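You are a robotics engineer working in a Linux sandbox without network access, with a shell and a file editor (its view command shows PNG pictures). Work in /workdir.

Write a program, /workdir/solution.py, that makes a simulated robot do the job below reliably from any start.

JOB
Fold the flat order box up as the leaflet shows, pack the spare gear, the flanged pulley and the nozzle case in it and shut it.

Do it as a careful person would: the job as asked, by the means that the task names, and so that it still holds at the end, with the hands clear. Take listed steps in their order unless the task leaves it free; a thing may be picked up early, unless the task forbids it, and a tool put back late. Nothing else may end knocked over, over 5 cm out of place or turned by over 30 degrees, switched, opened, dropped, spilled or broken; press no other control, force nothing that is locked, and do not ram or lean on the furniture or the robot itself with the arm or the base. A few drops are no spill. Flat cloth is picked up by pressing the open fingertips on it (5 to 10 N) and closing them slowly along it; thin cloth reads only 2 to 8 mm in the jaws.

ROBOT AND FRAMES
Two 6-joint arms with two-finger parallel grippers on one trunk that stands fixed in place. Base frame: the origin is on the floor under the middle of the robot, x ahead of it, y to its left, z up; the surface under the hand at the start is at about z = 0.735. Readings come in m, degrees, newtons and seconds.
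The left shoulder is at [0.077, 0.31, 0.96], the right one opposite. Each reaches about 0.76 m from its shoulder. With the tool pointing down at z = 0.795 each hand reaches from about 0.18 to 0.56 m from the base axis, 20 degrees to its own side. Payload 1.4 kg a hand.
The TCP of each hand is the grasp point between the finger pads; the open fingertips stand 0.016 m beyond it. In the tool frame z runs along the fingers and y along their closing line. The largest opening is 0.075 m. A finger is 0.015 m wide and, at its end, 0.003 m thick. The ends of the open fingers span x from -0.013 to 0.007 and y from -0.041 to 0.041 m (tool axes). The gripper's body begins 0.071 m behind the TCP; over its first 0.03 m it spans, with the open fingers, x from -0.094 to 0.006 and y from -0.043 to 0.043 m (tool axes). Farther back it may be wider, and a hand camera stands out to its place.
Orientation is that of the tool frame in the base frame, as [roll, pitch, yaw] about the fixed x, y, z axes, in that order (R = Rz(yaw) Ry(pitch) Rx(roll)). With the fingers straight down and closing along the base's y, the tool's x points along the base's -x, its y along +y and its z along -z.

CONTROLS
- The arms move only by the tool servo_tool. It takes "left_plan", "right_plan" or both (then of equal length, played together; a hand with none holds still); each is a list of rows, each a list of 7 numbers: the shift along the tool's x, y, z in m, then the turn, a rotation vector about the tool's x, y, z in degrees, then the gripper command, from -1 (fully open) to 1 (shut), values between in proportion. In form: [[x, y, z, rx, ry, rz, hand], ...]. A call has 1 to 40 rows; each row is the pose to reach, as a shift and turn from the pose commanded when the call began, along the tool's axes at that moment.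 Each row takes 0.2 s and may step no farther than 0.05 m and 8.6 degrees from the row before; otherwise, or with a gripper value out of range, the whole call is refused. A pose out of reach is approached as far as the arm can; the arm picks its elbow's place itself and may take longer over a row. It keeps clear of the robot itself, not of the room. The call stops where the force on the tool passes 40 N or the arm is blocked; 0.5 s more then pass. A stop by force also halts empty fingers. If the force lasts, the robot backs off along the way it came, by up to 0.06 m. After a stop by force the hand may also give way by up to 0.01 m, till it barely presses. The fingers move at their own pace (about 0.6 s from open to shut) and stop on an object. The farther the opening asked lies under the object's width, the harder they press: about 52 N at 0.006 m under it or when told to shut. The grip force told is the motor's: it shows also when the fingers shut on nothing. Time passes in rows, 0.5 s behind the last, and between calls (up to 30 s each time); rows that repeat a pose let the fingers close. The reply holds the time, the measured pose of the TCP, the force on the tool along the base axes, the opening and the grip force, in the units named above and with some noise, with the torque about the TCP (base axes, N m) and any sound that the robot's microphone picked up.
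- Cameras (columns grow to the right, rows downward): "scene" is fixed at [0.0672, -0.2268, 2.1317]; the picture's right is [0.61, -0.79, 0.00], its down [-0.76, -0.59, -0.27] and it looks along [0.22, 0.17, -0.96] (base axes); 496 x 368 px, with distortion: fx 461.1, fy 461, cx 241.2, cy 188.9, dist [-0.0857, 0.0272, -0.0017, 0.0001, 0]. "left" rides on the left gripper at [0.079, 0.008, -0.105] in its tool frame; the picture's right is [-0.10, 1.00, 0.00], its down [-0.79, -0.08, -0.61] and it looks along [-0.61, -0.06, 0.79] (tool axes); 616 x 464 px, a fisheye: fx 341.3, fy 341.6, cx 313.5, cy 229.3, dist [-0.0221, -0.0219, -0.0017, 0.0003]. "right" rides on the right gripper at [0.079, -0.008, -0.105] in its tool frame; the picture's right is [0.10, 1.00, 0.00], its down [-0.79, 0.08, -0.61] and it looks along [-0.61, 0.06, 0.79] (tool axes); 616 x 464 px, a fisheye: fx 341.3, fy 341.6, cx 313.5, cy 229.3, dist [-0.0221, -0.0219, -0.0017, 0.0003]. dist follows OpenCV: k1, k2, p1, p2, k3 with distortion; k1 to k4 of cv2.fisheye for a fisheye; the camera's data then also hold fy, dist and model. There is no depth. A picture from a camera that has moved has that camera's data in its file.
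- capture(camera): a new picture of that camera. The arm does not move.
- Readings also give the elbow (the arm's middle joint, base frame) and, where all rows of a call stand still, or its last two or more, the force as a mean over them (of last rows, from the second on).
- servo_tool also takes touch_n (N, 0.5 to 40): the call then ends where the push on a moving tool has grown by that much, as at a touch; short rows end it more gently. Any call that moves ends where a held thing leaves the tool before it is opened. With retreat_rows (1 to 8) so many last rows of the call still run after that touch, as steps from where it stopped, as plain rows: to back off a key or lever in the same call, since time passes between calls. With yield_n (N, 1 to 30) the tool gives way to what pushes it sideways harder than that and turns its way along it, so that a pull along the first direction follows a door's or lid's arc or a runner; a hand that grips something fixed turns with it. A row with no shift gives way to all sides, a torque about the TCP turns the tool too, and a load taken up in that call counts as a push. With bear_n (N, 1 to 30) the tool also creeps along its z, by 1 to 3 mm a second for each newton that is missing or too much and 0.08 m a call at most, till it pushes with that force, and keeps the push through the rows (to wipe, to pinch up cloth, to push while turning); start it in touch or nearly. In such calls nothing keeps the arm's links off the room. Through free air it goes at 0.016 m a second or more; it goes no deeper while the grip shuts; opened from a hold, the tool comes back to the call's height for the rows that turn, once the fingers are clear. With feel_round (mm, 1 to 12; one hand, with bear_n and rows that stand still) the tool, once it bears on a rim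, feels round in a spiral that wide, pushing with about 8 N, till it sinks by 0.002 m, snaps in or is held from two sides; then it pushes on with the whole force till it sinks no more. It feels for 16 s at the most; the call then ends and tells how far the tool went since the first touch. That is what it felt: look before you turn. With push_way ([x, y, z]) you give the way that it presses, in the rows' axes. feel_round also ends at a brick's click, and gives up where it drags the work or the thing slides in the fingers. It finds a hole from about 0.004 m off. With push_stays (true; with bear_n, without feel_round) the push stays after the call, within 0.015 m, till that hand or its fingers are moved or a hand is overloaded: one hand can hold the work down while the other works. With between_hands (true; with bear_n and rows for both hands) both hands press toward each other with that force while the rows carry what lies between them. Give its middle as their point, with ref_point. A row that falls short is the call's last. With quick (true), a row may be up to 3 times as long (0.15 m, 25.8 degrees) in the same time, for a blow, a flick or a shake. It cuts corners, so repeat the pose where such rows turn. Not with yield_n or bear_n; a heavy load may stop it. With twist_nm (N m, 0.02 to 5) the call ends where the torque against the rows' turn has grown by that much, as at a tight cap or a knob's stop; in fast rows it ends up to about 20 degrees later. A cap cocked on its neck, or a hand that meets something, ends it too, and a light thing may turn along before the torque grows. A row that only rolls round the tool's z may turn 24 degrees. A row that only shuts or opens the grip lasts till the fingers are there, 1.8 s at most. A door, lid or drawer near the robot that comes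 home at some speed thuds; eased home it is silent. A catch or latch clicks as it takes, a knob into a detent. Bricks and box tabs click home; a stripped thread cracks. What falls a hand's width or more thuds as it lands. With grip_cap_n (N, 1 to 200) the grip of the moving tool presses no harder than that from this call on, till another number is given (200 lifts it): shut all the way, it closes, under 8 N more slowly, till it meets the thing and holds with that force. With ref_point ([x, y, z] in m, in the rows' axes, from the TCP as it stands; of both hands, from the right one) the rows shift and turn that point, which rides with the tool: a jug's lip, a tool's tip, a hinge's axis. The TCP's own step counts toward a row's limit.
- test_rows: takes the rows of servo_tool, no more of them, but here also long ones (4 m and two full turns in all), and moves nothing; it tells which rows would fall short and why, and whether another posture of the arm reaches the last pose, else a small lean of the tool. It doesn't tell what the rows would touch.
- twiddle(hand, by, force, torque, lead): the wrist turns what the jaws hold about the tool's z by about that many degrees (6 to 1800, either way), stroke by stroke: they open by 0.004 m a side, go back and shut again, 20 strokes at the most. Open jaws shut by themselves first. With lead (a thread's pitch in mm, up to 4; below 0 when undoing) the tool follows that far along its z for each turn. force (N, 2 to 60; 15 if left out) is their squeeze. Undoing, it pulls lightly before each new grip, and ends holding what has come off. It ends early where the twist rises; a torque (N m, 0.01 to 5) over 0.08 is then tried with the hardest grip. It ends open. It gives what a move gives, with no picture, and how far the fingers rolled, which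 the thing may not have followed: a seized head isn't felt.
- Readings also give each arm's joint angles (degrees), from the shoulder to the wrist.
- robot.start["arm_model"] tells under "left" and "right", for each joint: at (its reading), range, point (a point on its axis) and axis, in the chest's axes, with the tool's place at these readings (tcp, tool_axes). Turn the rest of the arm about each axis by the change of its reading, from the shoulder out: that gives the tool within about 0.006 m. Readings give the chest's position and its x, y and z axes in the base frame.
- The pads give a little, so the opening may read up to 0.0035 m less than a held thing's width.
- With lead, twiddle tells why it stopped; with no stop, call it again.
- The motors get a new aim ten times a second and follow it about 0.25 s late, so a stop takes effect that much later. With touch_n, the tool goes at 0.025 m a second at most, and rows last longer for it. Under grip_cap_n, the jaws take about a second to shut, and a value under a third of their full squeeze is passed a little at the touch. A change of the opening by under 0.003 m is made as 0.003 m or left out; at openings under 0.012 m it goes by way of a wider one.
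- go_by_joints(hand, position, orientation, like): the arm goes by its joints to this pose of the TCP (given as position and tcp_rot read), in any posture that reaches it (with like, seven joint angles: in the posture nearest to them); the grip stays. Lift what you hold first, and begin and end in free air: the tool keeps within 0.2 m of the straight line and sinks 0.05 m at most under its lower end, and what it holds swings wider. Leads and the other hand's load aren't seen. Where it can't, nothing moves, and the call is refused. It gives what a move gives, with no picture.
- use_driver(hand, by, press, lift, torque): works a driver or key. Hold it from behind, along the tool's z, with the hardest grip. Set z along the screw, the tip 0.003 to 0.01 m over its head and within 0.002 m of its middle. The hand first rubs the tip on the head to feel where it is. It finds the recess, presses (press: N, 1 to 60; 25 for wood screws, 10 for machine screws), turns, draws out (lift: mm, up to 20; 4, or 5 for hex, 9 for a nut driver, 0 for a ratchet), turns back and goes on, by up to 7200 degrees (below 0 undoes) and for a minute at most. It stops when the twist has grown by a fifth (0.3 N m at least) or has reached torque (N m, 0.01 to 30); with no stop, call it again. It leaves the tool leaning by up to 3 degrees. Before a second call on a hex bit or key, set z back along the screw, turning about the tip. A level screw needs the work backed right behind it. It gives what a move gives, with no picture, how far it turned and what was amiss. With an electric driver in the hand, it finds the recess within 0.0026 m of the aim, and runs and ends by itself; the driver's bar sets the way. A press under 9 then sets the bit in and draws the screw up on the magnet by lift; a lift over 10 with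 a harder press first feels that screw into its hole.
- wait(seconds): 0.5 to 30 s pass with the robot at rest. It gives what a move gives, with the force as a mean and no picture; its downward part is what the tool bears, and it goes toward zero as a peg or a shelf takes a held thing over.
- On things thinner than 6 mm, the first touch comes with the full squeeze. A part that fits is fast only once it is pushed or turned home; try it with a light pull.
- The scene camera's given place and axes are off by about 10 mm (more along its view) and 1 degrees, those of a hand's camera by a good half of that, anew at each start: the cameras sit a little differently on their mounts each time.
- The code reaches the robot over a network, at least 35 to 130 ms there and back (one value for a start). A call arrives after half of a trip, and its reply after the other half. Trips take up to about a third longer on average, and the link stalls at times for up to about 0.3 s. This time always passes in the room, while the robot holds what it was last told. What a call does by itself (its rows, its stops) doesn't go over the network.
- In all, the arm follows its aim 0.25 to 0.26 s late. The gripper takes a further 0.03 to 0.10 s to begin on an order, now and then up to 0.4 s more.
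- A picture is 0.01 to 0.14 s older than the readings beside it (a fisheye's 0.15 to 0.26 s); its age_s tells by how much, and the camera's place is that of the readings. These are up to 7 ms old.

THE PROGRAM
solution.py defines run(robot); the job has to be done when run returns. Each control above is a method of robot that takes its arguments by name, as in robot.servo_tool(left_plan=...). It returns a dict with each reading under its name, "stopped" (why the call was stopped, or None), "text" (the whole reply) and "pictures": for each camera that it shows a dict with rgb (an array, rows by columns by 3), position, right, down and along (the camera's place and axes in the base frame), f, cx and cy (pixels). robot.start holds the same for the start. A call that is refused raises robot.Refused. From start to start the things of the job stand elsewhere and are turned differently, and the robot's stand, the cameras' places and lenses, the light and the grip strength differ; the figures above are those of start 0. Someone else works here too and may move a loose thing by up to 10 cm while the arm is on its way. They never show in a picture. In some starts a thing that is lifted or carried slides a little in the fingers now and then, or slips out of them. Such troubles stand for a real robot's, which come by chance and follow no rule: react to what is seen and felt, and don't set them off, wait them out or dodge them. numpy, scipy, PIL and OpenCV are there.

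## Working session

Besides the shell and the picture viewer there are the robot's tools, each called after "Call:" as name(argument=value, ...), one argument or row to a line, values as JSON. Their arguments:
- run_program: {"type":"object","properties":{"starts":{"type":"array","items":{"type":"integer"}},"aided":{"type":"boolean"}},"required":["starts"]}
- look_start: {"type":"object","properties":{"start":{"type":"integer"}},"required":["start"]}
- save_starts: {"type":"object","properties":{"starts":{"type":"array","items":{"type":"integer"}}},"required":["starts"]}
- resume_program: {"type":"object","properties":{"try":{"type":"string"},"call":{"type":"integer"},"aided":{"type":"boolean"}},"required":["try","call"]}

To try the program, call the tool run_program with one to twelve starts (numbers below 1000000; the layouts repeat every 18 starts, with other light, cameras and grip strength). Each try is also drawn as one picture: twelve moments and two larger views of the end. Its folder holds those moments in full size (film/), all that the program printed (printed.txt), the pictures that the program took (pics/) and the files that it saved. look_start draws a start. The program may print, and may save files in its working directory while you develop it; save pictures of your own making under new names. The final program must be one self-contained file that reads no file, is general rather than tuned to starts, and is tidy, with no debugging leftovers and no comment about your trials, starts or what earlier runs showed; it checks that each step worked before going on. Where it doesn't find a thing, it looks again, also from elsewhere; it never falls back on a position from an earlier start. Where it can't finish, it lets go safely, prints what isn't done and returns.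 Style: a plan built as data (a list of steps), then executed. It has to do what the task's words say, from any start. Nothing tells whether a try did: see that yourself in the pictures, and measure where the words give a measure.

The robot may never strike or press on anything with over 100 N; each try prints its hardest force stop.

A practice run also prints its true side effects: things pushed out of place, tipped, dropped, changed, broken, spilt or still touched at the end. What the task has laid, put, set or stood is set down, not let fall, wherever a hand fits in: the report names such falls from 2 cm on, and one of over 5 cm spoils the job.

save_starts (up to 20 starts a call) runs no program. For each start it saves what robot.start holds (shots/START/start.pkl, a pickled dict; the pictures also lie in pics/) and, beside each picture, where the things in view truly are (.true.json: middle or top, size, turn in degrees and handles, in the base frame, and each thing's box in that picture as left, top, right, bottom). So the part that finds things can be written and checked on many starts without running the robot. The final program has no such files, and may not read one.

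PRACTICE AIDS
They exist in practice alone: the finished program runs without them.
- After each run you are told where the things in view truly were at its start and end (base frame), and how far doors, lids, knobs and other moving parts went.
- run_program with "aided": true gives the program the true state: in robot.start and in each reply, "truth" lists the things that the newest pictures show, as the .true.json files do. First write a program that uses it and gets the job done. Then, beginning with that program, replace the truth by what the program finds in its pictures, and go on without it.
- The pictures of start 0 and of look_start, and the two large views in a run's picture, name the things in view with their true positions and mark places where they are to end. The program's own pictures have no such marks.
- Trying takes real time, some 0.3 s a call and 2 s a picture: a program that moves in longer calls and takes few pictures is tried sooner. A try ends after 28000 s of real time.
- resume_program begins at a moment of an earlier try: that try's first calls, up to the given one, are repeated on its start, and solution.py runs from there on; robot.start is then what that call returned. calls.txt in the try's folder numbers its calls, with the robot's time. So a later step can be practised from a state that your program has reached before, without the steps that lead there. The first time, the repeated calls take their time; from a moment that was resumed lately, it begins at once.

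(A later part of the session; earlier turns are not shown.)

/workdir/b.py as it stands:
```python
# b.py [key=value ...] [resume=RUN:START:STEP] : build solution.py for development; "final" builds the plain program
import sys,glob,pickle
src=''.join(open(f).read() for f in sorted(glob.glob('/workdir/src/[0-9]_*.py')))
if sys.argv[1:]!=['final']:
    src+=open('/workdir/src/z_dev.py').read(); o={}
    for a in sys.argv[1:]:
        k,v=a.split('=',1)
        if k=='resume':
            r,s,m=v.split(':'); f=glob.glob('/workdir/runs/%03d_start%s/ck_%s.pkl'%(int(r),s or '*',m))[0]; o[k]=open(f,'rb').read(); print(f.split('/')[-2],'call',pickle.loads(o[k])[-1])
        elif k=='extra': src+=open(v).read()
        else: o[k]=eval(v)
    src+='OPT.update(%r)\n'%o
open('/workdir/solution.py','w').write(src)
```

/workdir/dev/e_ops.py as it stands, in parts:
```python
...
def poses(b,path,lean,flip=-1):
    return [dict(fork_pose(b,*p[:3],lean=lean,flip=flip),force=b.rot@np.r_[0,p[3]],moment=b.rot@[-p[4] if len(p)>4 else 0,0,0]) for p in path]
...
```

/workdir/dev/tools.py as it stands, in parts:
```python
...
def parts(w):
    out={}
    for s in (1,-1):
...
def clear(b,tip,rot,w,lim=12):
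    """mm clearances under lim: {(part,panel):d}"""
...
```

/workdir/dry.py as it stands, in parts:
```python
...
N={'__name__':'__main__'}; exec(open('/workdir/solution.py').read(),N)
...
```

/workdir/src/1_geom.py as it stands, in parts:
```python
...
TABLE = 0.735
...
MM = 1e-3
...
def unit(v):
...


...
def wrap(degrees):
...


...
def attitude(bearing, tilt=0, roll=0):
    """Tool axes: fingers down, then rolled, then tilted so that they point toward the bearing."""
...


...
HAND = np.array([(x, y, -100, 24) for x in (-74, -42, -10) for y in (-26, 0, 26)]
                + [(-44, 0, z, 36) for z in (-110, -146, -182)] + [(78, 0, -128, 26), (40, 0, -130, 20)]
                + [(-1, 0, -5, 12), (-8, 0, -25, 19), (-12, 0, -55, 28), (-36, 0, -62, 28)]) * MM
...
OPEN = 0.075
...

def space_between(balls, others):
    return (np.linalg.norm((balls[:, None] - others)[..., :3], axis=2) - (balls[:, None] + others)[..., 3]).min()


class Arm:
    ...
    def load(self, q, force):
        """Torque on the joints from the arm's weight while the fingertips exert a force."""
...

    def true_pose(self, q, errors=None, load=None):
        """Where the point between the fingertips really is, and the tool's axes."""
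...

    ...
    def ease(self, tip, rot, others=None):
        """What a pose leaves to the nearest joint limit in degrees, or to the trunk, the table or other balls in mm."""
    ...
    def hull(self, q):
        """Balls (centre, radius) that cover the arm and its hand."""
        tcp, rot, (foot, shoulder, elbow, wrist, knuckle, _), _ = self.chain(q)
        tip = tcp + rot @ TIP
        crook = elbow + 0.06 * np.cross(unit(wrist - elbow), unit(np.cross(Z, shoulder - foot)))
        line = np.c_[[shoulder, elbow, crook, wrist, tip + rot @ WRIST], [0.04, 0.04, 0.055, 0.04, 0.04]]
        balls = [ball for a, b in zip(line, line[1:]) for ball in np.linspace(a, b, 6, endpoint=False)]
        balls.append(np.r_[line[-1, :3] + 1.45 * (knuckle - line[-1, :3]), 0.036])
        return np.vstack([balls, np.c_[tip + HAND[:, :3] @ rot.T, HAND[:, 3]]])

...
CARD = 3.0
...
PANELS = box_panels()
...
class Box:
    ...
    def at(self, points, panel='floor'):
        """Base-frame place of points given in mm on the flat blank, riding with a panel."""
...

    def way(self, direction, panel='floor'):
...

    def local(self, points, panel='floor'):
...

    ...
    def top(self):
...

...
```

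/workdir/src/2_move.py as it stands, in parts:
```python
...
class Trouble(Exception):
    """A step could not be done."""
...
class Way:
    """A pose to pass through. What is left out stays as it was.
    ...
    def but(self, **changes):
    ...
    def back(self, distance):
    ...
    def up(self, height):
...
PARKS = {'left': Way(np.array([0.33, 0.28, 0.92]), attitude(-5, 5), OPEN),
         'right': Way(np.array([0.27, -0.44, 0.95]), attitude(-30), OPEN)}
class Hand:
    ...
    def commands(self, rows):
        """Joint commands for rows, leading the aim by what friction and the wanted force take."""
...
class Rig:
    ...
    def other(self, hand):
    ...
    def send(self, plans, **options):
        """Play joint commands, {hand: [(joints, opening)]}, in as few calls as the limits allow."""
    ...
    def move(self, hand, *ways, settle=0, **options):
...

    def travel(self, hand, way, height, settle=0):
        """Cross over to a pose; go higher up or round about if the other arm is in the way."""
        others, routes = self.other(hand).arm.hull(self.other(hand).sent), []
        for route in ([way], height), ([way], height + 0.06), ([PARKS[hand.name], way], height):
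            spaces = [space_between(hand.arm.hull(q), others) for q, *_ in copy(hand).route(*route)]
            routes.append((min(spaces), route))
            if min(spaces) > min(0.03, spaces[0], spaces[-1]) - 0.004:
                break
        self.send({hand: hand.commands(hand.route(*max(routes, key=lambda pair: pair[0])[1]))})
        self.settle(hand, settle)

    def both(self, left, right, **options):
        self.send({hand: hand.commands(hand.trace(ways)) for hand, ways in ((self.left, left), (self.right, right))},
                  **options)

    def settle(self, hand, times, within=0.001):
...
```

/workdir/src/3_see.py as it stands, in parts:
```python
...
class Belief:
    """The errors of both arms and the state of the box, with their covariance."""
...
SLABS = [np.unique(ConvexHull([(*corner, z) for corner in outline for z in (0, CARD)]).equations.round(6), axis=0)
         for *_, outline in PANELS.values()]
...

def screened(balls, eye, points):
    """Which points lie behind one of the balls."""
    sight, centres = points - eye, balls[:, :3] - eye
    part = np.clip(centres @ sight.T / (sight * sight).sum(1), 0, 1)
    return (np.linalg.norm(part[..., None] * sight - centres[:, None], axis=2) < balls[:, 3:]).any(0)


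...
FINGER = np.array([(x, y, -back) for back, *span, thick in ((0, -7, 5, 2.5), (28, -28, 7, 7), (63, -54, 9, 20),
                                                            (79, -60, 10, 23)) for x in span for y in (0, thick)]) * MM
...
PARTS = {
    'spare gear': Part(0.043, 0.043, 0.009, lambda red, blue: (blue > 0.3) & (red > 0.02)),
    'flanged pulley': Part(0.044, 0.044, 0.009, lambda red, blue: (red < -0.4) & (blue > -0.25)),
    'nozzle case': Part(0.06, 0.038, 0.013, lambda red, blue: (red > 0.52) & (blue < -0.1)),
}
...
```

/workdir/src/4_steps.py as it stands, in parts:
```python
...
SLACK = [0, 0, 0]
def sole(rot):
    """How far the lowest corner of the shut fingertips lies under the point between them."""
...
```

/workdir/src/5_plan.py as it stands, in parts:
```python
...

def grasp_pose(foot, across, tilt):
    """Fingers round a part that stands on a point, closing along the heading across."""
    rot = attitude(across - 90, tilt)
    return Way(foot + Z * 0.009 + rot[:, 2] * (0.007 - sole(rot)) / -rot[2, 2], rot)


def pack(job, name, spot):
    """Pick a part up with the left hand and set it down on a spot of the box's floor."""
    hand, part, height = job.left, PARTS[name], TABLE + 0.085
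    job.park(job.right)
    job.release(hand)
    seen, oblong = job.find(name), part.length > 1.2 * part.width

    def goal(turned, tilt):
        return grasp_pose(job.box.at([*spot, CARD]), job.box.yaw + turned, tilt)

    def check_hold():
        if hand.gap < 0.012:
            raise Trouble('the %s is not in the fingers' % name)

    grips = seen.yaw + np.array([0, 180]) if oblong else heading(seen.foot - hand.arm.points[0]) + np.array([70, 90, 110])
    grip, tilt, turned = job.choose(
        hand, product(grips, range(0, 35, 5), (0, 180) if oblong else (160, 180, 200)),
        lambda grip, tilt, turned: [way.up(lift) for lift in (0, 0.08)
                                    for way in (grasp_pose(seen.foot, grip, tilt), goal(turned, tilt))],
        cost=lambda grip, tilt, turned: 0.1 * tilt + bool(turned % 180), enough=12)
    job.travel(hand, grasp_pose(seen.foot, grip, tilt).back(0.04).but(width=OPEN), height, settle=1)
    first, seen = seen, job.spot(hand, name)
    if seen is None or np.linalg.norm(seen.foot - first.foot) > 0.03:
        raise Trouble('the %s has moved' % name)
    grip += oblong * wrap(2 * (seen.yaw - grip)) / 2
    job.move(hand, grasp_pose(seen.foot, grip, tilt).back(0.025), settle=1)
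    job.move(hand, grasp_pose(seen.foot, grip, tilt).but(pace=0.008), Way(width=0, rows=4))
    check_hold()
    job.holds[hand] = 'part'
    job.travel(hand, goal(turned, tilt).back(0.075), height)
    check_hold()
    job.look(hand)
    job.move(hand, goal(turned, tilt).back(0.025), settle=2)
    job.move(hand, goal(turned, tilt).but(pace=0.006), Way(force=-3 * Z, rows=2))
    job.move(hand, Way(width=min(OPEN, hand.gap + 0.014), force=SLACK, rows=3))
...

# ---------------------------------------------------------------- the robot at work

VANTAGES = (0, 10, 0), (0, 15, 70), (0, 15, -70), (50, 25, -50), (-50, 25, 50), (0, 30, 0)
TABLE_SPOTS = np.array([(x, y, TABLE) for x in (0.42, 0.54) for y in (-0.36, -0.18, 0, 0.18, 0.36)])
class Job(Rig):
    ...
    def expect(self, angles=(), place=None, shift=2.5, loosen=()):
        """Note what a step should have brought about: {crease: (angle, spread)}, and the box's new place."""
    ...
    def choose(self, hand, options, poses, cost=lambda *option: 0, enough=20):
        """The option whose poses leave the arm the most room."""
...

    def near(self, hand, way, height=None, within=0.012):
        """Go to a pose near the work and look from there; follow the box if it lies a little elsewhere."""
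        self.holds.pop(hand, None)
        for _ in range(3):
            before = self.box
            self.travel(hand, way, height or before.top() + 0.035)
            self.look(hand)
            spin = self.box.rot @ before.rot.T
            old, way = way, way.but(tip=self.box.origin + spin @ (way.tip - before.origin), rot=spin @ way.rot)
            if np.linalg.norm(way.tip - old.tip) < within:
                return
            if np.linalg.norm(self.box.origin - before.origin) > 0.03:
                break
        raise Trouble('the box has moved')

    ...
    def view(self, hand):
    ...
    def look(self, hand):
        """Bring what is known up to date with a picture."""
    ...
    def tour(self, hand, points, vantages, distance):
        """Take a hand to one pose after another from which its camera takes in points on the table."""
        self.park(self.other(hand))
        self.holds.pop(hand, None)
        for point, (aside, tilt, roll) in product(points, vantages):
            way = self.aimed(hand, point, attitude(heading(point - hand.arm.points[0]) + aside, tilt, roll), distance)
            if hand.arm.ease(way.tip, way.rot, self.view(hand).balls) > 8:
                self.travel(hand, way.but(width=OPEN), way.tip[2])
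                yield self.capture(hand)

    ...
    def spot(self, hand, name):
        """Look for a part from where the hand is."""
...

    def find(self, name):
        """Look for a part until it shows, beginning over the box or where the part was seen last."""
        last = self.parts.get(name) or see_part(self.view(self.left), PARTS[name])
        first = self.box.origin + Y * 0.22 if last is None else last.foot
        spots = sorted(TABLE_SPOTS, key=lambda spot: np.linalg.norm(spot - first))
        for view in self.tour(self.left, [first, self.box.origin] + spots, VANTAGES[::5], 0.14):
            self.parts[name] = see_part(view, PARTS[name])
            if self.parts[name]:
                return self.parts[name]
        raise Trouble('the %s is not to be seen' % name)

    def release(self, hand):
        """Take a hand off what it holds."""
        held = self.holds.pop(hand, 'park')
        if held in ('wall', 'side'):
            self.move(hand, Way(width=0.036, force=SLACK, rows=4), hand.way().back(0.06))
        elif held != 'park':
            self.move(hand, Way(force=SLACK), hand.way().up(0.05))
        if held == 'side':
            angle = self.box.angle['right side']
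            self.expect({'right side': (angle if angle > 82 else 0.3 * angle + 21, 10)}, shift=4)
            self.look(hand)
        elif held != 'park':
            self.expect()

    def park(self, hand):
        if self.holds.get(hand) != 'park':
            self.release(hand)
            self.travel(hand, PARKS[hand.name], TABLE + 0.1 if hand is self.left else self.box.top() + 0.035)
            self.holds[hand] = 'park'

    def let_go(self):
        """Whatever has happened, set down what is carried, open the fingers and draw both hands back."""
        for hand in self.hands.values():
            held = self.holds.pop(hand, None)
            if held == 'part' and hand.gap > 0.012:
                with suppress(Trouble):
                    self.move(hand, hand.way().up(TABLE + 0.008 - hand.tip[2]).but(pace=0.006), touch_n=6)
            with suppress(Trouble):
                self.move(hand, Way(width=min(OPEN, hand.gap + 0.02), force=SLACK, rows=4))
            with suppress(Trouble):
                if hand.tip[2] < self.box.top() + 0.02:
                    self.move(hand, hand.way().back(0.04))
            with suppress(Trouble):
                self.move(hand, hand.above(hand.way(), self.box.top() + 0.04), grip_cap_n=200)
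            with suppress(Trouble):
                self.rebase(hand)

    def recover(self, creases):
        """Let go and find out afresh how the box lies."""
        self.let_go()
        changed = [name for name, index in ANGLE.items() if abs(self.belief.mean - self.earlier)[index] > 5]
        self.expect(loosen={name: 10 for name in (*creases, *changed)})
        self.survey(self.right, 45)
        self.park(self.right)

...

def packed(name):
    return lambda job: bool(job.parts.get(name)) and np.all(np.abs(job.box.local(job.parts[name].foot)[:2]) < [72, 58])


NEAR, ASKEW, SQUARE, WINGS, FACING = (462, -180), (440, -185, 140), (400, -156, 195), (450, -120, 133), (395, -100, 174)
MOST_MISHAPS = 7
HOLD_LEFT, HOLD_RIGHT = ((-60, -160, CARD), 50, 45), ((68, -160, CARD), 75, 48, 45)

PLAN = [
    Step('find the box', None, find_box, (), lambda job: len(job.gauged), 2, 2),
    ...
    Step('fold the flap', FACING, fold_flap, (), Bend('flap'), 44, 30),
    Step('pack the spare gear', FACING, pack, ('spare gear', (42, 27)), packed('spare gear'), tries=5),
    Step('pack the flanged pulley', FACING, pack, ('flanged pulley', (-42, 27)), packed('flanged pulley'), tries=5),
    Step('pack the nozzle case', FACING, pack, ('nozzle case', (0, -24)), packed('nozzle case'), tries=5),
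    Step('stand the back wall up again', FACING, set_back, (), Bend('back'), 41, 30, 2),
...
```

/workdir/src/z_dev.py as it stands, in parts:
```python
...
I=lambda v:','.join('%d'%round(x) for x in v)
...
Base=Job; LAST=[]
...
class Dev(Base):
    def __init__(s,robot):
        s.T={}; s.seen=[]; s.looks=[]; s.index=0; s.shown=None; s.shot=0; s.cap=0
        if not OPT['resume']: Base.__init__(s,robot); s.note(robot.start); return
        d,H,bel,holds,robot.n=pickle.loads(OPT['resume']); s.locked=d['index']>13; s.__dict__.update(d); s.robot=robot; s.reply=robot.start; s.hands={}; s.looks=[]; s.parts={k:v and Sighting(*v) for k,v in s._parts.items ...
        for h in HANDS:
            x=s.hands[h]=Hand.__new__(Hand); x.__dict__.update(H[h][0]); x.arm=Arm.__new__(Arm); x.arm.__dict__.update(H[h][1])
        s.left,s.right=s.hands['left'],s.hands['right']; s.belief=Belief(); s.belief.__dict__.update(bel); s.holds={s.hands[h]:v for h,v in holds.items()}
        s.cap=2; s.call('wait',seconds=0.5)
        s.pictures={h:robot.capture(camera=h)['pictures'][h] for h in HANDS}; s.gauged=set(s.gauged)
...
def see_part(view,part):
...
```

```bash
cd /workdir && grep -B8 -A12 "cannot reach" runs/09[5-9]*/log.txt runs/10[0-3]*/log.txt | grep -v "^--" | grep -E "part|#|RECOVER|pack" | cut -c1-200 | head -50
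```

```text
runs/095_start28/log.txt-  part pulley 438,-127,736,112 438,-125,738,55,0
runs/095_start28/log.txt-22 pack the nozzle case (call 363, 862s) 
runs/095_start28/log.txt-  part e case None 575,181,746,98,0
runs/095_start28/log.txt-  part e case 575,194,746,8 575,181,746,98,0
runs/095_start28/log.txt-  part e case 575,183,746,99 575,181,746,98,0
runs/095_start28/log.txt:  RECOVER ['the left hand cannot reach [0.575, 0.206, 0.783]'] 
runs/095_start28/log.txt-  part e case 578,181,746,97 575,181,746,98,0
runs/095_start28/log.txt-  part e case 575,181,746,98 575,181,746,98,0
runs/095_start28/log.txt-  part e case 402,-75,746,176 402,-81,738,175,0
runs/103_start36/log.txt-  part pulley 436,-124,736,77 437,-123,738,50,0
runs/103_start36/log.txt-23 pack the nozzle case (call 388, 946s) 
runs/103_start36/log.txt-  part e case None 591,173,746,107,0
runs/103_start36/log.txt-  part e case 585,190,746,17 591,173,746,107,0
runs/103_start36/log.txt-  part e case 585,178,746,108 591,173,746,107,0
runs/103_start36/log.txt:  RECOVER ['the left hand cannot reach [0.585, 0.196, 0.783]'] 
runs/103_start36/log.txt-  part e case 589,176,746,107 591,173,746,107,0
runs/103_start36/log.txt-  part e case 588,179,746,107 591,173,746,107,0
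runs/103_start36/log.txt-  part e case 397,-73,736,175 402,-74,738,174,0
runs/103_start38/log.txt-  part pulley 499,151,746,143 501,150,746,79,0
runs/103_start38/log.txt-  part pulley 436,-118,736,74 438,-119,738,28,0
runs/103_start38/log.txt-23 pack the nozzle case (call 419, 1053s) 
runs/103_start38/log.txt-  part e case None 582,134,746,83,0
runs/103_start38/log.txt-  part e case 573,120,746,155 582,134,746,83,0
runs/103_start38/log.txt-   # left -99 155,0,0
runs/103_start38/log.txt:  RECOVER ['the left hand cannot reach [0.573, 0.12, 0.79]'] 
runs/103_start38/log.txt-  part e case 580,136,746,83 582,134,746,83,0
runs/103_start38/log.txt-  part e case 579,139,746,84 582,134,746,83,0
runs/103_start38/log.txt-  part e case 397,-70,736,175 401,-72,738,174,0
```

```bash
cd /workdir && python3 - <<'E'
import json,glob
for d in sorted(glob.glob('shots/*'),key=lambda s:int(s.split('/')[1]))[:20]:
    T={}
    for f in glob.glob(d+'/**/*.true.json',recursive=True):
        t=json.load(open(f)); t=t.get('things',t) if isinstance(t,dict) else t
        for x in t: T[x['name']]=x
    print(d,*[(n[-6:],[round(v*1e3) for v in T[n]['centre'][:2]],round(T[n]['yaw']%180)) for n in('spare gear','flanged pulley','nozzle case') if n in T])
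print({k:v for k,v in T['nozzle case'].items()})
print({k:v for k,v in T['spare gear'].items()})
print({k:v for k,v in T['flanged pulley'].items()})
E
```

```text
shots/0 ('e gear', [430, 135], 103) ('pulley', [511, 154], 103) ('e case', [591, 173], 107)
shots/1 ('e gear', [429, 148], 88) ('pulley', [512, 145], 88) ('e case', [595, 142], 92)
shots/2 ('e gear', [408, 135], 79) ('pulley', [489, 119], 79) ('e case', [571, 104], 83)
shots/3 ('e gear', [403, 120], 102) ('pulley', [484, 138], 102) ('e case', [565, 156], 106)
shots/4 ('e gear', [437, 139], 86) ('pulley', [520, 133], 86) ('e case', [602, 127], 90)
shots/5 ('e gear', [393, 111], 107) ('pulley', [473, 135], 107) ('e case', [552, 158], 111)
shots/6 ('e gear', [418, 145], 97) ('pulley', [500, 155], 97) ('e case', [583, 165], 101)
shots/7 ('e gear', [437, 154], 84) ('pulley', [520, 145], 84) ('e case', [602, 135], 88)
shots/8 ('e gear', [404, 126], 100) ('pulley', [486, 141], 100) ('e case', [567, 156], 104)
shots/9 ('e gear', [403, 182], 71) ('pulley', [481, 155], 71) ('e case', [560, 128], 75)
shots/10 ('e gear', [410, 168], 94) ('pulley', [492, 174], 94) ('e case', [575, 180], 98)
shots/11 ('e gear', [398, 122], 103) ('pulley', [479, 140], 103) ('e case', [560, 158], 107)
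shots/12 ('e gear', [406, 130], 92) ('pulley', [489, 132], 92) ('e case', [572, 135], 96)
shots/13 ('e gear', [397, 159], 78) ('pulley', [478, 142], 78) ('e case', [559, 125], 82)
shots/14 ('e gear', [445, 203], 68) ('pulley', [522, 172], 68) ('e case', [599, 140], 72)
shots/15 ('e gear', [408, 197], 61) ('pulley', [480, 157], 61) ('e case', [553, 116], 65)
shots/16 ('e gear', [419, 177], 84) ('pulley', [501, 168], 84) ('e case', [584, 159], 88)
shots/17 ('e gear', [396, 193], 73) ('pulley', [476, 169], 73) ('e case', [555, 145], 77)
shots/20 ('e gear', [408, 135], 79) ('pulley', [489, 119], 79) ('e case', [571, 104], 83)
shots/21 ('e gear', [403, 120], 102) ('pulley', [484, 138], 102) ('e case', [565, 156], 106)
{'name': 'nozzle case', 'centre': [0.565, 0.156, 0.754], 'size': [0.06, 0.038, 0.017], 'yaw': -74.0, 'tilt': 0, 'foot_top_z': [0.746, 0.763], 'box': [134, 270, 155, 289]}
{'name': 'spare gear', 'centre': [0.403, 0.12, 0.754], 'size': [0.043, 0.043, 0.016], 'yaw': -78.0, 'tilt': 0, 'foot_top_z': [0.746, 0.762], 'box': [80, 191, 109, 223]}
{'name': 'flanged pulley', 'centre': [0.484, 0.138, 0.754], 'size': [0.044, 0.044, 0.017], 'yaw': -78.0, 'tilt': 0, 'foot_top_z': [0.746, 0.763], 'box': [110, 235, 139, 264]}
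```

```bash
cd /workdir && python3 - <<'E'
import re
def sub(f,a,b,n=1):
    s=open(f).read(); assert s.count(a)>=1,(f,a); 
    if n==1: assert s.count(a)==1,(f,a,s.count(a))
    open(f,'w').write(s.replace(a,b))
# travel moves to Job, with the box in view
s=open('src/2_move.py').read()
i=s.index('    def travel(self'); j=s.index('    def both(self')
open('src/2_move.py','w').write(s[:i]+s[j:])
sub('src/3_see.py','''def screened(balls, eye, points):''','''def space_to(box, balls):
    """About how far balls stay from the card."""
    return min(((box.local(balls[:, :3], name) @ planes[:, :3].T + planes[:, 3]).max(1) * MM - balls[:, 3]).min()
               for name, planes in zip(PANELS, SLABS))


def screened(balls, eye, points):''')
sub('src/5_plan.py','''    def near(self, hand, way, height=None, within=0.012):''','''    def travel(self, hand, way, height, settle=0):
        """Cross over to a pose; go higher up or round about if the other arm or the box is in the way."""
        box, others, routes = self.box, self.other(hand).arm.hull(self.other(hand).sent), []
        for route in ([way], height), ([way], height + 0.06), ([PARKS[hand.name], way], height):
            rows = [q for q, *_ in copy(hand).route(*route)]
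            spaces = np.array([(space_between(hand.arm.hull(q), others),
                                space_to(box, hand_balls(*hand.arm.true_pose(q)))) for q in rows])
            routes.append((np.min(spaces - np.min([(0.026, 0.006), *spaces[[0, -1]] - 0.004], 0)), route))
            if routes[-1][0] > 0:
                break
        self.send({hand: hand.commands(hand.route(*max(routes, key=lambda pair: round(pair[0] / 0.004))[1]))})
        self.settle(hand, settle)

    def near(self, hand, way, height=None, within=0.012):''')
sub('src/1_geom.py','''def space_between(balls, others):''','''def hand_balls(tip, rot):
    return np.c_[tip + HAND[:, :3] @ rot.T, HAND[:, 3]]


def space_between(balls, others):''')
sub('src/1_geom.py','''np.vstack([balls, np.c_[tip + HAND[:, :3] @ rot.T, HAND[:, 3]]])''','''np.vstack([balls, hand_balls(tip, rot)])''')
sub('src/5_plan.py','''        held = self.holds.pop(hand, 'park')
        if held in ('wall', 'side'):
            self.move(hand, Way(width=0.036, force=SLACK, rows=4), hand.way().back(0.06))
        elif held != 'park':
            self.move(hand, Way(force=SLACK), hand.way().up(0.05))
        if held == 'side':
            angle = self.box.angle['right side']
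            self.expect({'right side': (angle if angle > 82 else 0.3 * angle + 21, 10)}, shift=4)
            self.look(hand)
        elif held != 'park':
            self.expect()

    def park(self, hand):
        if self.holds.get(hand) != 'park':
            self.release(hand)
            self.travel(hand, PARKS[hand.name], TABLE + 0.1 if hand is self.left else self.box.top() + 0.035)
            self.holds[hand] = 'park'
''','''        held = self.holds.pop(hand, None)
        if held in ('wall', 'side'):
            self.move(hand, Way(width=0.036, force=SLACK, rows=4), hand.way().back(0.06))
        elif held:
            self.move(hand, Way(force=SLACK), hand.way().up(0.05))
        if held == 'side':
            angle = self.box.angle['right side']
            self.expect({'right side': (angle if angle > 82 else 0.3 * angle + 21, 10)}, shift=4)
            self.look(hand)
        elif held:
            self.expect()

    def park(self, hand):
        self.release(hand)
        if np.linalg.norm(hand.tip - PARKS[hand.name].tip) > 0.025:
            self.travel(hand, PARKS[hand.name], TABLE + 0.1 if hand is self.left else self.box.top() + 0.035)
''')
sub('src/5_plan.py','''        self.holds.pop(hand, None)
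        for _ in range(3):
            before = self.box''','''        for _ in range(3):
            before = self.box''')
sub('src/5_plan.py','''        self.park(self.other(hand))
        self.holds.pop(hand, None)
''','''        self.park(self.other(hand))
''')
E
grep -n "holds\|job.near(" src/4_steps.py src/5_plan.py | cut -c1-150
```

```text
src/4_steps.py:54:    if job.holds.get(hand) == spot:
src/4_steps.py:61:    job.near(hand, pose().up(0.015))
src/4_steps.py:63:    job.holds[hand] = spot
src/4_steps.py:69:    if job.holds.get(hand) != 'wall':
src/4_steps.py:71:        job.near(hand, wall_pose(job.box).back(0.045).but(width=0.04), height=TABLE + 0.085)
src/4_steps.py:73:        job.holds[hand] = 'wall'
src/4_steps.py:107:    job.near(hand, entry(*option).back(0.04), within=0.03)
src/4_steps.py:111:    job.holds[hand] = 'side'
src/4_steps.py:131:    job.near(hand, pose(job.box, *option).up(0.03), within=0.03)
src/4_steps.py:171:    job.near(hand, pose(-2.3, OPEN, *option).up(0.015 + length * MM * np.sin(start)).but(width=OPEN))
src/4_steps.py:210:    job.near(hand, pose(start, *option, start, clear=10).up(0.03))
src/4_steps.py:245:    job.near(hand, entry()[1].up(0.04))
src/4_steps.py:293:    job.near(hand, path()[0].up(0.025))
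src/4_steps.py:318:    job.near(hand, path()[0].back(0.04).but(width=0.03))
src/4_steps.py:378:    job.near(hand, rising()[0].up(0.04 + 0.03 * bent_over))
src/4_steps.py:409:    job.near(hand, pose(*option).up(0.02))
src/4_steps.py:474:    job.near(hand, behind_lid(job.box, pose(*lid_angles(job.box)[:2], 58)), within=0.02)
src/4_steps.py:504:    job.near(hand, entry(*option).back(0.045), within=0.02)
src/4_steps.py:526:    job.near(hand, path()[0].back(0.045), within=0.02)
src/4_steps.py:546:    job.near(hand, entry(*option).but(tip=entry(*option).tip + job.box.way(Y, 'flap') * 0.04), within=0.02)
src/4_steps.py:578:    job.near(left, nudge_pose(-105, 45), height=TABLE + 0.085)
src/4_steps.py:580:    job.near(right, behind_lid(job.box, lid_pose(*lid_angles(job.box)[:2])), height=TABLE + 0.15, within=0.02)
src/4_steps.py:614:    job.near(hand, pose().up(0.045))
src/5_plan.py:39:    job.holds[hand] = 'part'
src/5_plan.py:46:    del job.holds[hand]
src/5_plan.py:63:        self.belief, self.holds, self.parts, self.locked = Belief(), {}, {}, False
src/5_plan.py:211:        """Take a hand off what it holds."""
src/5_plan.py:212:        held = self.holds.pop(hand, None)
src/5_plan.py:232:            held = self.holds.pop(hand, None)
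```

```bash
cd /workdir && cat > /tmp/ed.py <<'E'
def sub(f,a,b,n=1):
    f='/workdir/src/'+[x for x in __import__('os').listdir('/workdir/src') if x.startswith(f)][0]
    s=open(f).read(); assert s.count(a)>=1,(f,a)
    if n==1: assert s.count(a)==1,(f,a,s.count(a))
    open(f,'w').write(s.replace(a,b))
def block(f,a,z,b):
    f='/workdir/src/'+[x for x in __import__('os').listdir('/workdir/src') if x.startswith(f)][0]
    s=open(f).read(); i=s.index(a); j=s.index(z,i+1); open(f,'w').write(s[:i]+b+s[j:])
E
python3 - <<'E'
exec(open('/tmp/ed.py').read())
block('5','def grasp_pose','# ---------------------------------------------------------------- the robot at work','''def grasp_pose(foot, across, tilt):
    """Fingers round a part that stands on a point, closing along the heading across."""
    rot = attitude(across - 90, tilt)
    return Way(foot + Z * 0.009 + rot[:, 2] * (0.007 - sole(rot)) / -rot[2, 2], rot)


def finger_space(box, way, width):
    """How far the fingers stay from the card that stands round them."""
    edge = np.vstack([np.linspace(FINGER[k], FINGER[k + 8], 9) for k in (1, 3)]) + Y * width / 2
    points = way.tip + np.vstack([edge, edge * [1, -1, 1]]) @ way.rot.T
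    return space_to(box, np.c_[points + Z * 0.012, np.zeros(len(points))])


def pack(job, name, spot):
    """Pick a part up with the left hand and set it down on a spot of the box's floor."""
    hand, part, height = job.left, PARTS[name], TABLE + 0.085
    job.park(job.right)
    job.release(hand)
    job.set_down.discard(name)
    seen, oblong = job.find(name), part.length > 1.2 * part.width

    def pick(grip, tilt, _):
        way = grasp_pose(seen.foot, (seen.yaw if oblong else 0) + grip, tilt)
        span = part.width if grip % 180 else part.length
        return way.but(width=OPEN if finger_space(job.box, way, OPEN) > 0.005 else min(OPEN, span + 0.014))

    def goal(grip, tilt, turned):
        return grasp_pose(job.box.at([*spot, CARD]), job.box.yaw + turned + oblong * grip, tilt)

    def cost(grip, tilt, turned):
        way = pick(grip, tilt, turned)
        return (0.1 * tilt + bool(turned % 180) + 6 * bool(oblong and grip % 180)
                + 2 * max(0, 5 - finger_space(job.box, way, way.width) / MM))

    def check_hold():
        if hand.gap < 0.012:
            raise Trouble('the %s is not in the fingers' % name)

    option = job.choose(hand, product(range(0, 360, 90 if oblong else 20), range(0, 35, 5),
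                                      (0, 180) if oblong else (160, 180, 200)),
                        lambda *o: [way.up(lift) for lift in (0, 0.08) for way in (pick(*o), goal(*o))], cost, enough=12)
    job.travel(hand, pick(*option).back(0.05), height, settle=1)
    first, seen = seen, job.spot(hand, name)
    if seen is None or np.linalg.norm(seen.foot - first.foot) > 0.03:
        raise Trouble('the %s has moved' % name)
    seen.yaw = first.yaw + wrap(2 * (seen.yaw - first.yaw)) / 2
    job.move(hand, pick(*option).back(0.025), settle=1)
    job.move(hand, pick(*option).but(pace=0.008), Way(width=0, rows=4))
    check_hold()
    job.holds[hand] = 'part'
    job.travel(hand, goal(*option).back(0.075), height)
    check_hold()
    job.look(hand)
    job.move(hand, goal(*option).back(0.025), settle=2)
    job.move(hand, goal(*option).but(pace=0.006), Way(force=-3 * Z, rows=2))
    check_hold()
    job.move(hand, Way(width=min(OPEN, hand.gap + 0.014), force=SLACK, rows=3))
    del job.holds[hand]
    job.set_down.add(name)
    job.move(hand, hand.way().back(0.03), hand.way().back(0.03).up(0.05).but(width=OPEN))
    job.expect()
    job.spot(hand, name)


''')
block('5','    def find(self','    def release','''    def find(self, name):
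        """Look round for a part, beginning where it was seen last, and then straight at it."""
        seen = self.parts.get(name) or see_part(self.view(self.left), PARTS[name])
        first = self.box.origin + Y * 0.22 if seen is None else seen.foot
        spots = [first, self.box.origin] + sorted(TABLE_SPOTS, key=lambda spot: np.linalg.norm(spot - first))
        for _ in range(2):
            views = self.tour(self.left, spots, VANTAGES[::5], 0.14)
            seen = self.parts[name] = next(filter(None, (see_part(view, PARTS[name]) for view in views)), None)
            if seen is None:
                raise Trouble('the %s is not to be seen' % name)
            if np.linalg.norm(seen.foot - spots[0]) < 0.06:
                break
            spots.insert(0, seen.foot)
        return seen

''')
sub('5','''        self.belief, self.holds, self.parts, self.locked = Belief(), {}, {}, False
''','''        self.belief, self.holds, self.parts, self.set_down, self.locked = Belief(), {}, {}, set(), False
''')
block('5','def packed(name)','NEAR, ASKEW','''def packed(name):
    """A measure that is 1 if a part was last seen in the box, and 2 if the hand has also set it down there."""
    def measure(job):
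        seen = job.parts.get(name)
        return bool(seen and np.all(np.abs(job.box.local(seen.foot)[:2]) < [80, 66])) * (1 + (name in job.set_down))
    return measure


''')
sub('5',"packed('spare gear'), tries=5)","packed('spare gear'), 2, 1, 5)")
sub('5',"packed('flanged pulley'), tries=5)","packed('flanged pulley'), 2, 1, 5)")
sub('5',"packed('nozzle case'), tries=5)","packed('nozzle case'), 2, 1, 5)")
sub('5','''        self.expect(loosen={name: 10 for name in (*creases, *changed)})''','''        standing = ('back', 'lid') if self.box.angle['back'] > 8 else ()
        self.expect(loosen={name: 10 for name in (*creases, *changed, *standing)})''')
sub('z',"s.locked=d['index']>13;","s.locked=d['index']>13; s.set_down=set();")
E
cat dry.py; python3 b.py verbose=0; python3 dry.py 23 | tail -50
```

```text
import sys,pickle,json,os,numpy as np
os.makedirs('/tmp/dry',exist_ok=True); os.chdir('/tmp/dry')
N={'__name__':'__main__'}; exec(open('/workdir/solution.py').read(),N)
from scipy.spatial.transform import Rotation
S=int(sys.argv[1]) if len(sys.argv)>1 else 3
T={}; exec(open('/workdir/dev/tools.py').read(),T)
class Fake:
    class Refused(Exception): pass
    def __init__(s):
        s.start=pickle.load(open('/workdir/shots/%d/start.pkl'%S,'rb')); s.start['truth']=sum((json.load(open('/workdir/shots/%d/pics/000_%s.true.json'%(S,c)))['things'] for c in('scene','left','right')),[])
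        s.r=dict(s.start); s.r['text']='time'; s.r.pop('truth'); s.arm={h:N['Arm'](s.start,h) for h in N['HANDS']}; s.n=0
    def servo_tool(s,**k):
        s.r=dict(s.r); s.n+=1; near=99; bad=None; s.r['text']='time'
        for h in N['HANDS']:
            pl=k.get(h+'_plan')
            if not pl: continue
            p,R=N['read_pose'](s.r,h); q=np.array(s.r[h+'_joint angles'])[N['JOINTS']]
            for row in pl:
                o='left' if h=='right' else 'right'; ap=T['apart'](*sum(([q,0.04] if x==h else [np.array(s.r[o+'_joint angles'])[N['JOINTS']],s.r[o+'_gripper_width']] for x in('left','right')),[])); near=min(near,ap)
                row=np.array(row); p2=p+R@row[:3]; R2=R@N['from_vector'](row[3:6]); q,m=s.arm[h].solve(p2,R2,q)
                if m>1e-3 or (q<s.arm[h].low).any() or (q>s.arm[h].high).any(): bad=(h,(p2*1e3).round(),q.round())
            s.r[h+'_position']=p2; s.r[h+'_tcp_rot']=Rotation.from_matrix(R2).as_euler('xyz',degrees=True); s.r[h+'_joint angles']=np.insert(q,2,0); s.r[h+'_gripper_width']=max((0.043 if N['JOB'] and N["PLAN"][N["JOB"][0].index].action is N["pack"] else 0.009) if h=='left' else 0.003,(1-row[6])/2*0.075)
        if near<int(os.environ.get('AP',24)): N['say']('   ** call',s.n,'apart %d'%near)
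        if bad: N['say']('   ** out of reach',*bad)
        return s.r
    def capture(s,camera): return dict(s.r,pictures=s.start['pictures'])
    def wait(s,seconds): return s.r
    def go_by_joints(s,**k): return s.r
N['OPT'].update(dry=True,resume=None,verbose=False)
exec('''
def _best(view,belief,earlier):
    b=belief.but(BOX,belief.mean[BOX],0.7); n=BOX.start; b.reset(slice(0,n),b.mean[:n],np.r_[ERROR_SPREAD,ERROR_SPREAD]*0.1); return Fit(b,50,1,100)
def search_box(view,belief,swing): return Fit(belief.but(PLACE,truth_state(JOB[0].T)[:3] if swing>90 else belief.mean[PLACE],1))
def see_fingertips(view,belief,gap): return belief
def _part(view,part):
    s=JOB[0]; name=[k for k in PARTS if PARTS[k] is part][0]; t=s.T[name]
    if s.parts.get(name) and np.linalg.norm(s.left.tip[:2]-s.box.origin[:2])<0.1: return Sighting(s.box.origin,0)
    return Sighting(np.r_[t['centre'][:2],0.746],t['yaw'])
''',N)
def watch(f):
    def g(job,hand,way,height,settle=0):
        rows=N['copy'](hand).route([way],height); worst={}; b=job.box
        for q,w,_ in rows:
            t,R=hand.arm.true_pose(q)
            for k,d in T['clear'](b,t,R,max(float(w),0.001),8).items():
                if k[1]!='table': worst[k]=min(worst.get(k,99),d)
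        if worst: N['say']('   ** travel',hand.name[0],{'%s/%s'%k:round(d) for k,d in worst.items()})
        f(job,hand,way,height,settle)
    return g
N['Rig'].travel=watch(N['Rig'].travel)
if len(sys.argv)>2: exec(sys.argv[2],N)
old=N['seat_tabs']
def seat(job): job.clicks=2; old(job)
for st in N['PLAN']:
    if st.action is old: st.action=seat
r=Fake(); N['run'](r); print('dry run: calls',r.n)
out=''
for l in open('log.txt'): out+=('\n'+l.split('(')[0][:30] if l[0]!=' ' and l[0].isdigit() else ' '+l.strip())
print(out)Traceback (most recent call last):
  File "/workdir/dry.py", line 50, in <module>
    N['Rig'].travel=watch(N['Rig'].travel)
                          ^^^^^^^^^^^^^^^
AttributeError: type object 'Rig' has no attribute 'travel'
```

```bash
cd /workdir && python3 - <<'E'
s=open('dry.py').read()
i=s.index('def watch(f):'); j=s.index('if len(sys.argv)>2')
s=s[:i]+'''LR=[]; _route=N['Hand'].route
def route(s,ways,height):
    r=_route(s,ways,height); LR.append((r,len(ways),height)); return r
N['Hand'].route=route
def watch(f):
    def g(job,hand,way,height,settle=0):
        b=job.box; LR.clear(); f(job,hand,way,height,settle); rows,n,hh=LR[-1]; worst={}
        for q,w,_ in rows:
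            t,R=hand.arm.true_pose(q)
            for k,d in T['clear'](b,t,R,max(float(w),0.001),8).items():
                if k[1]!='table': worst[k]=min(worst.get(k,99),d)
        if worst or n>1 or hh>height: N['say']('   ** travel',hand.name[0],'via' if n>1 else 'high' if hh>height else '',{'%s/%s'%k:round(d) for k,d in worst.items()})
    return g
N['Base'].travel=watch(N['Base'].travel)
'''+s[j:]
open('dry.py','w').write(s)
E
time python3 dry.py 23 | tail -50
```

```text
dry run: calls 300

00 find the box 
01 start the right side  # right 41 0,0,120,0 # right 12 -45,0,-1 # right 11 -45,0,-1
02 start the left side  # right 18 42,0,-15,-1 # right 31 0,0,-1 ** travel r  {'f+1/right side': 5} # right 31 0,0,-1
03 fold the left side up  # right 34 80,0,0,-1 # right 23 0,0,0,1
04 fold the right side up  # right 21 0,-10,0,-1
05 fold the right front ear in
06 fold the right back ear in 
07 fold the left back ear in 
08 fold the left front ear in 
09 start the inner wall  # right 44 -18,0,1
10 curl the inner wall up 
11 lift the front wall 
12 roll the front wall over th
13 press the tabs home  # left 18 180,20,90
14 raise the back wall and the # right 15 50,-45,1 ** call 176 apart 23
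15 stand the back wall up  ** travel r high {}
16 fold the right wing in  # right 20 8,-1 ** travel r  {'f-1/flap': 7}
17 set the right wing 
18 fold the left wing in  # right 18 0,1 ** travel r  {'f+1/flap': 7}
19 set the left wing 
20 fold the flap  # right 22 -25,-55,1
21 pack the spare gear  # left 25 0,15,180
22 pack the flanged pulley  # left 12 0,30,180
23 pack the nozzle case  # left 24 180,15,0
24 stand the back wall up agai
25 shut the lid 
26 press the lid home  LEFT []
real	0m30.044s
user	0m37.378s
sys	0m0.370s
```

```bash
cd /workdir && cat > /tmp/ch.py <<'E'
_c=Base.choose
def ch(s,hand,options,poses,cost=lambda *o:0,enough=20):
    options=list(options)
    if s.index in(21,22,23):
        x=s.other(hand); H=x.arm.hull(x.q)
        R=sorted([(min(enough,min(E:=[hand.arm.ease(w.tip,w.rot,H) for w in poses(*o)]))-cost(*o),o,I(E)) for o in options],reverse=True)
        print(s.index,*['%.1f %s %s'%r for r in R[:8]],sep='\n  ')
    return _c(s,hand,options,poses,cost,enough)
Base.choose=ch
E
time python3 dry.py 23 "$(cat /tmp/ch.py)" | head -30
```

```text
21
  10.5 (340, 15, 180) 37,33,37,25
  10.5 (320, 15, 180) 17,33,17,25
  10.5 (160, 15, 180) 18,33,18,25
  10.5 (140, 15, 180) 38,33,38,25
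  10.5 (120, 15, 180) 59,33,44,25
  10.5 (100, 15, 180) 64,33,49,25
  10.5 (80, 15, 180) 66,33,52,25
  10.5 (60, 15, 180) 65,33,53,25
22
  9.0 (340, 30, 180) 23,23,22,12
  9.0 (160, 30, 180) 19,23,19,12
  9.0 (140, 30, 180) 42,23,38,12
  9.0 (120, 30, 180) 64,23,53,12
  9.0 (100, 30, 180) 68,23,64,12
  9.0 (80, 30, 180) 64,23,69,12
  9.0 (60, 30, 180) 64,23,69,12
  9.0 (40, 30, 180) 67,23,66,12
23
  10.5 (180, 15, 0) 33,36,24,28
  10.0 (180, 20, 0) 43,44,35,35
  9.5 (180, 25, 0) 51,50,44,42
  9.0 (180, 30, 0) 57,56,52,48
  6.8 (180, 10, 0) 22,27,8,17
  4.5 (90, 15, 180) 31,37,21,29
  4.0 (90, 20, 180) 38,45,30,37
  3.5 (90, 25, 180) 44,52,36,45
dry run: calls 300

00 find the box 
real	0m35.423s
user	0m42.440s
sys	0m0.412s
```

```bash
cd /workdir && python3 - <<'E'
exec(open('/tmp/ed.py').read())
sub('5','''        return (0.1 * tilt + bool(turned % 180) + 6 * bool(oblong and grip % 180)
                + 2 * max(0, 5 - finger_space(job.box, way, way.width) / MM))''','''        return (0.1 * tilt + bool(turned % 180) + 5 * bool(oblong and grip % 180)
                + 2 * abs(way.rot[:, 1] @ unit(way.tip - hand.arm.points[0]))
                + 2 * max(0, 5 - finger_space(job.box, way, way.width) / MM))''')
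E
python3 b.py verbose=0
```

```text
(no output)
```

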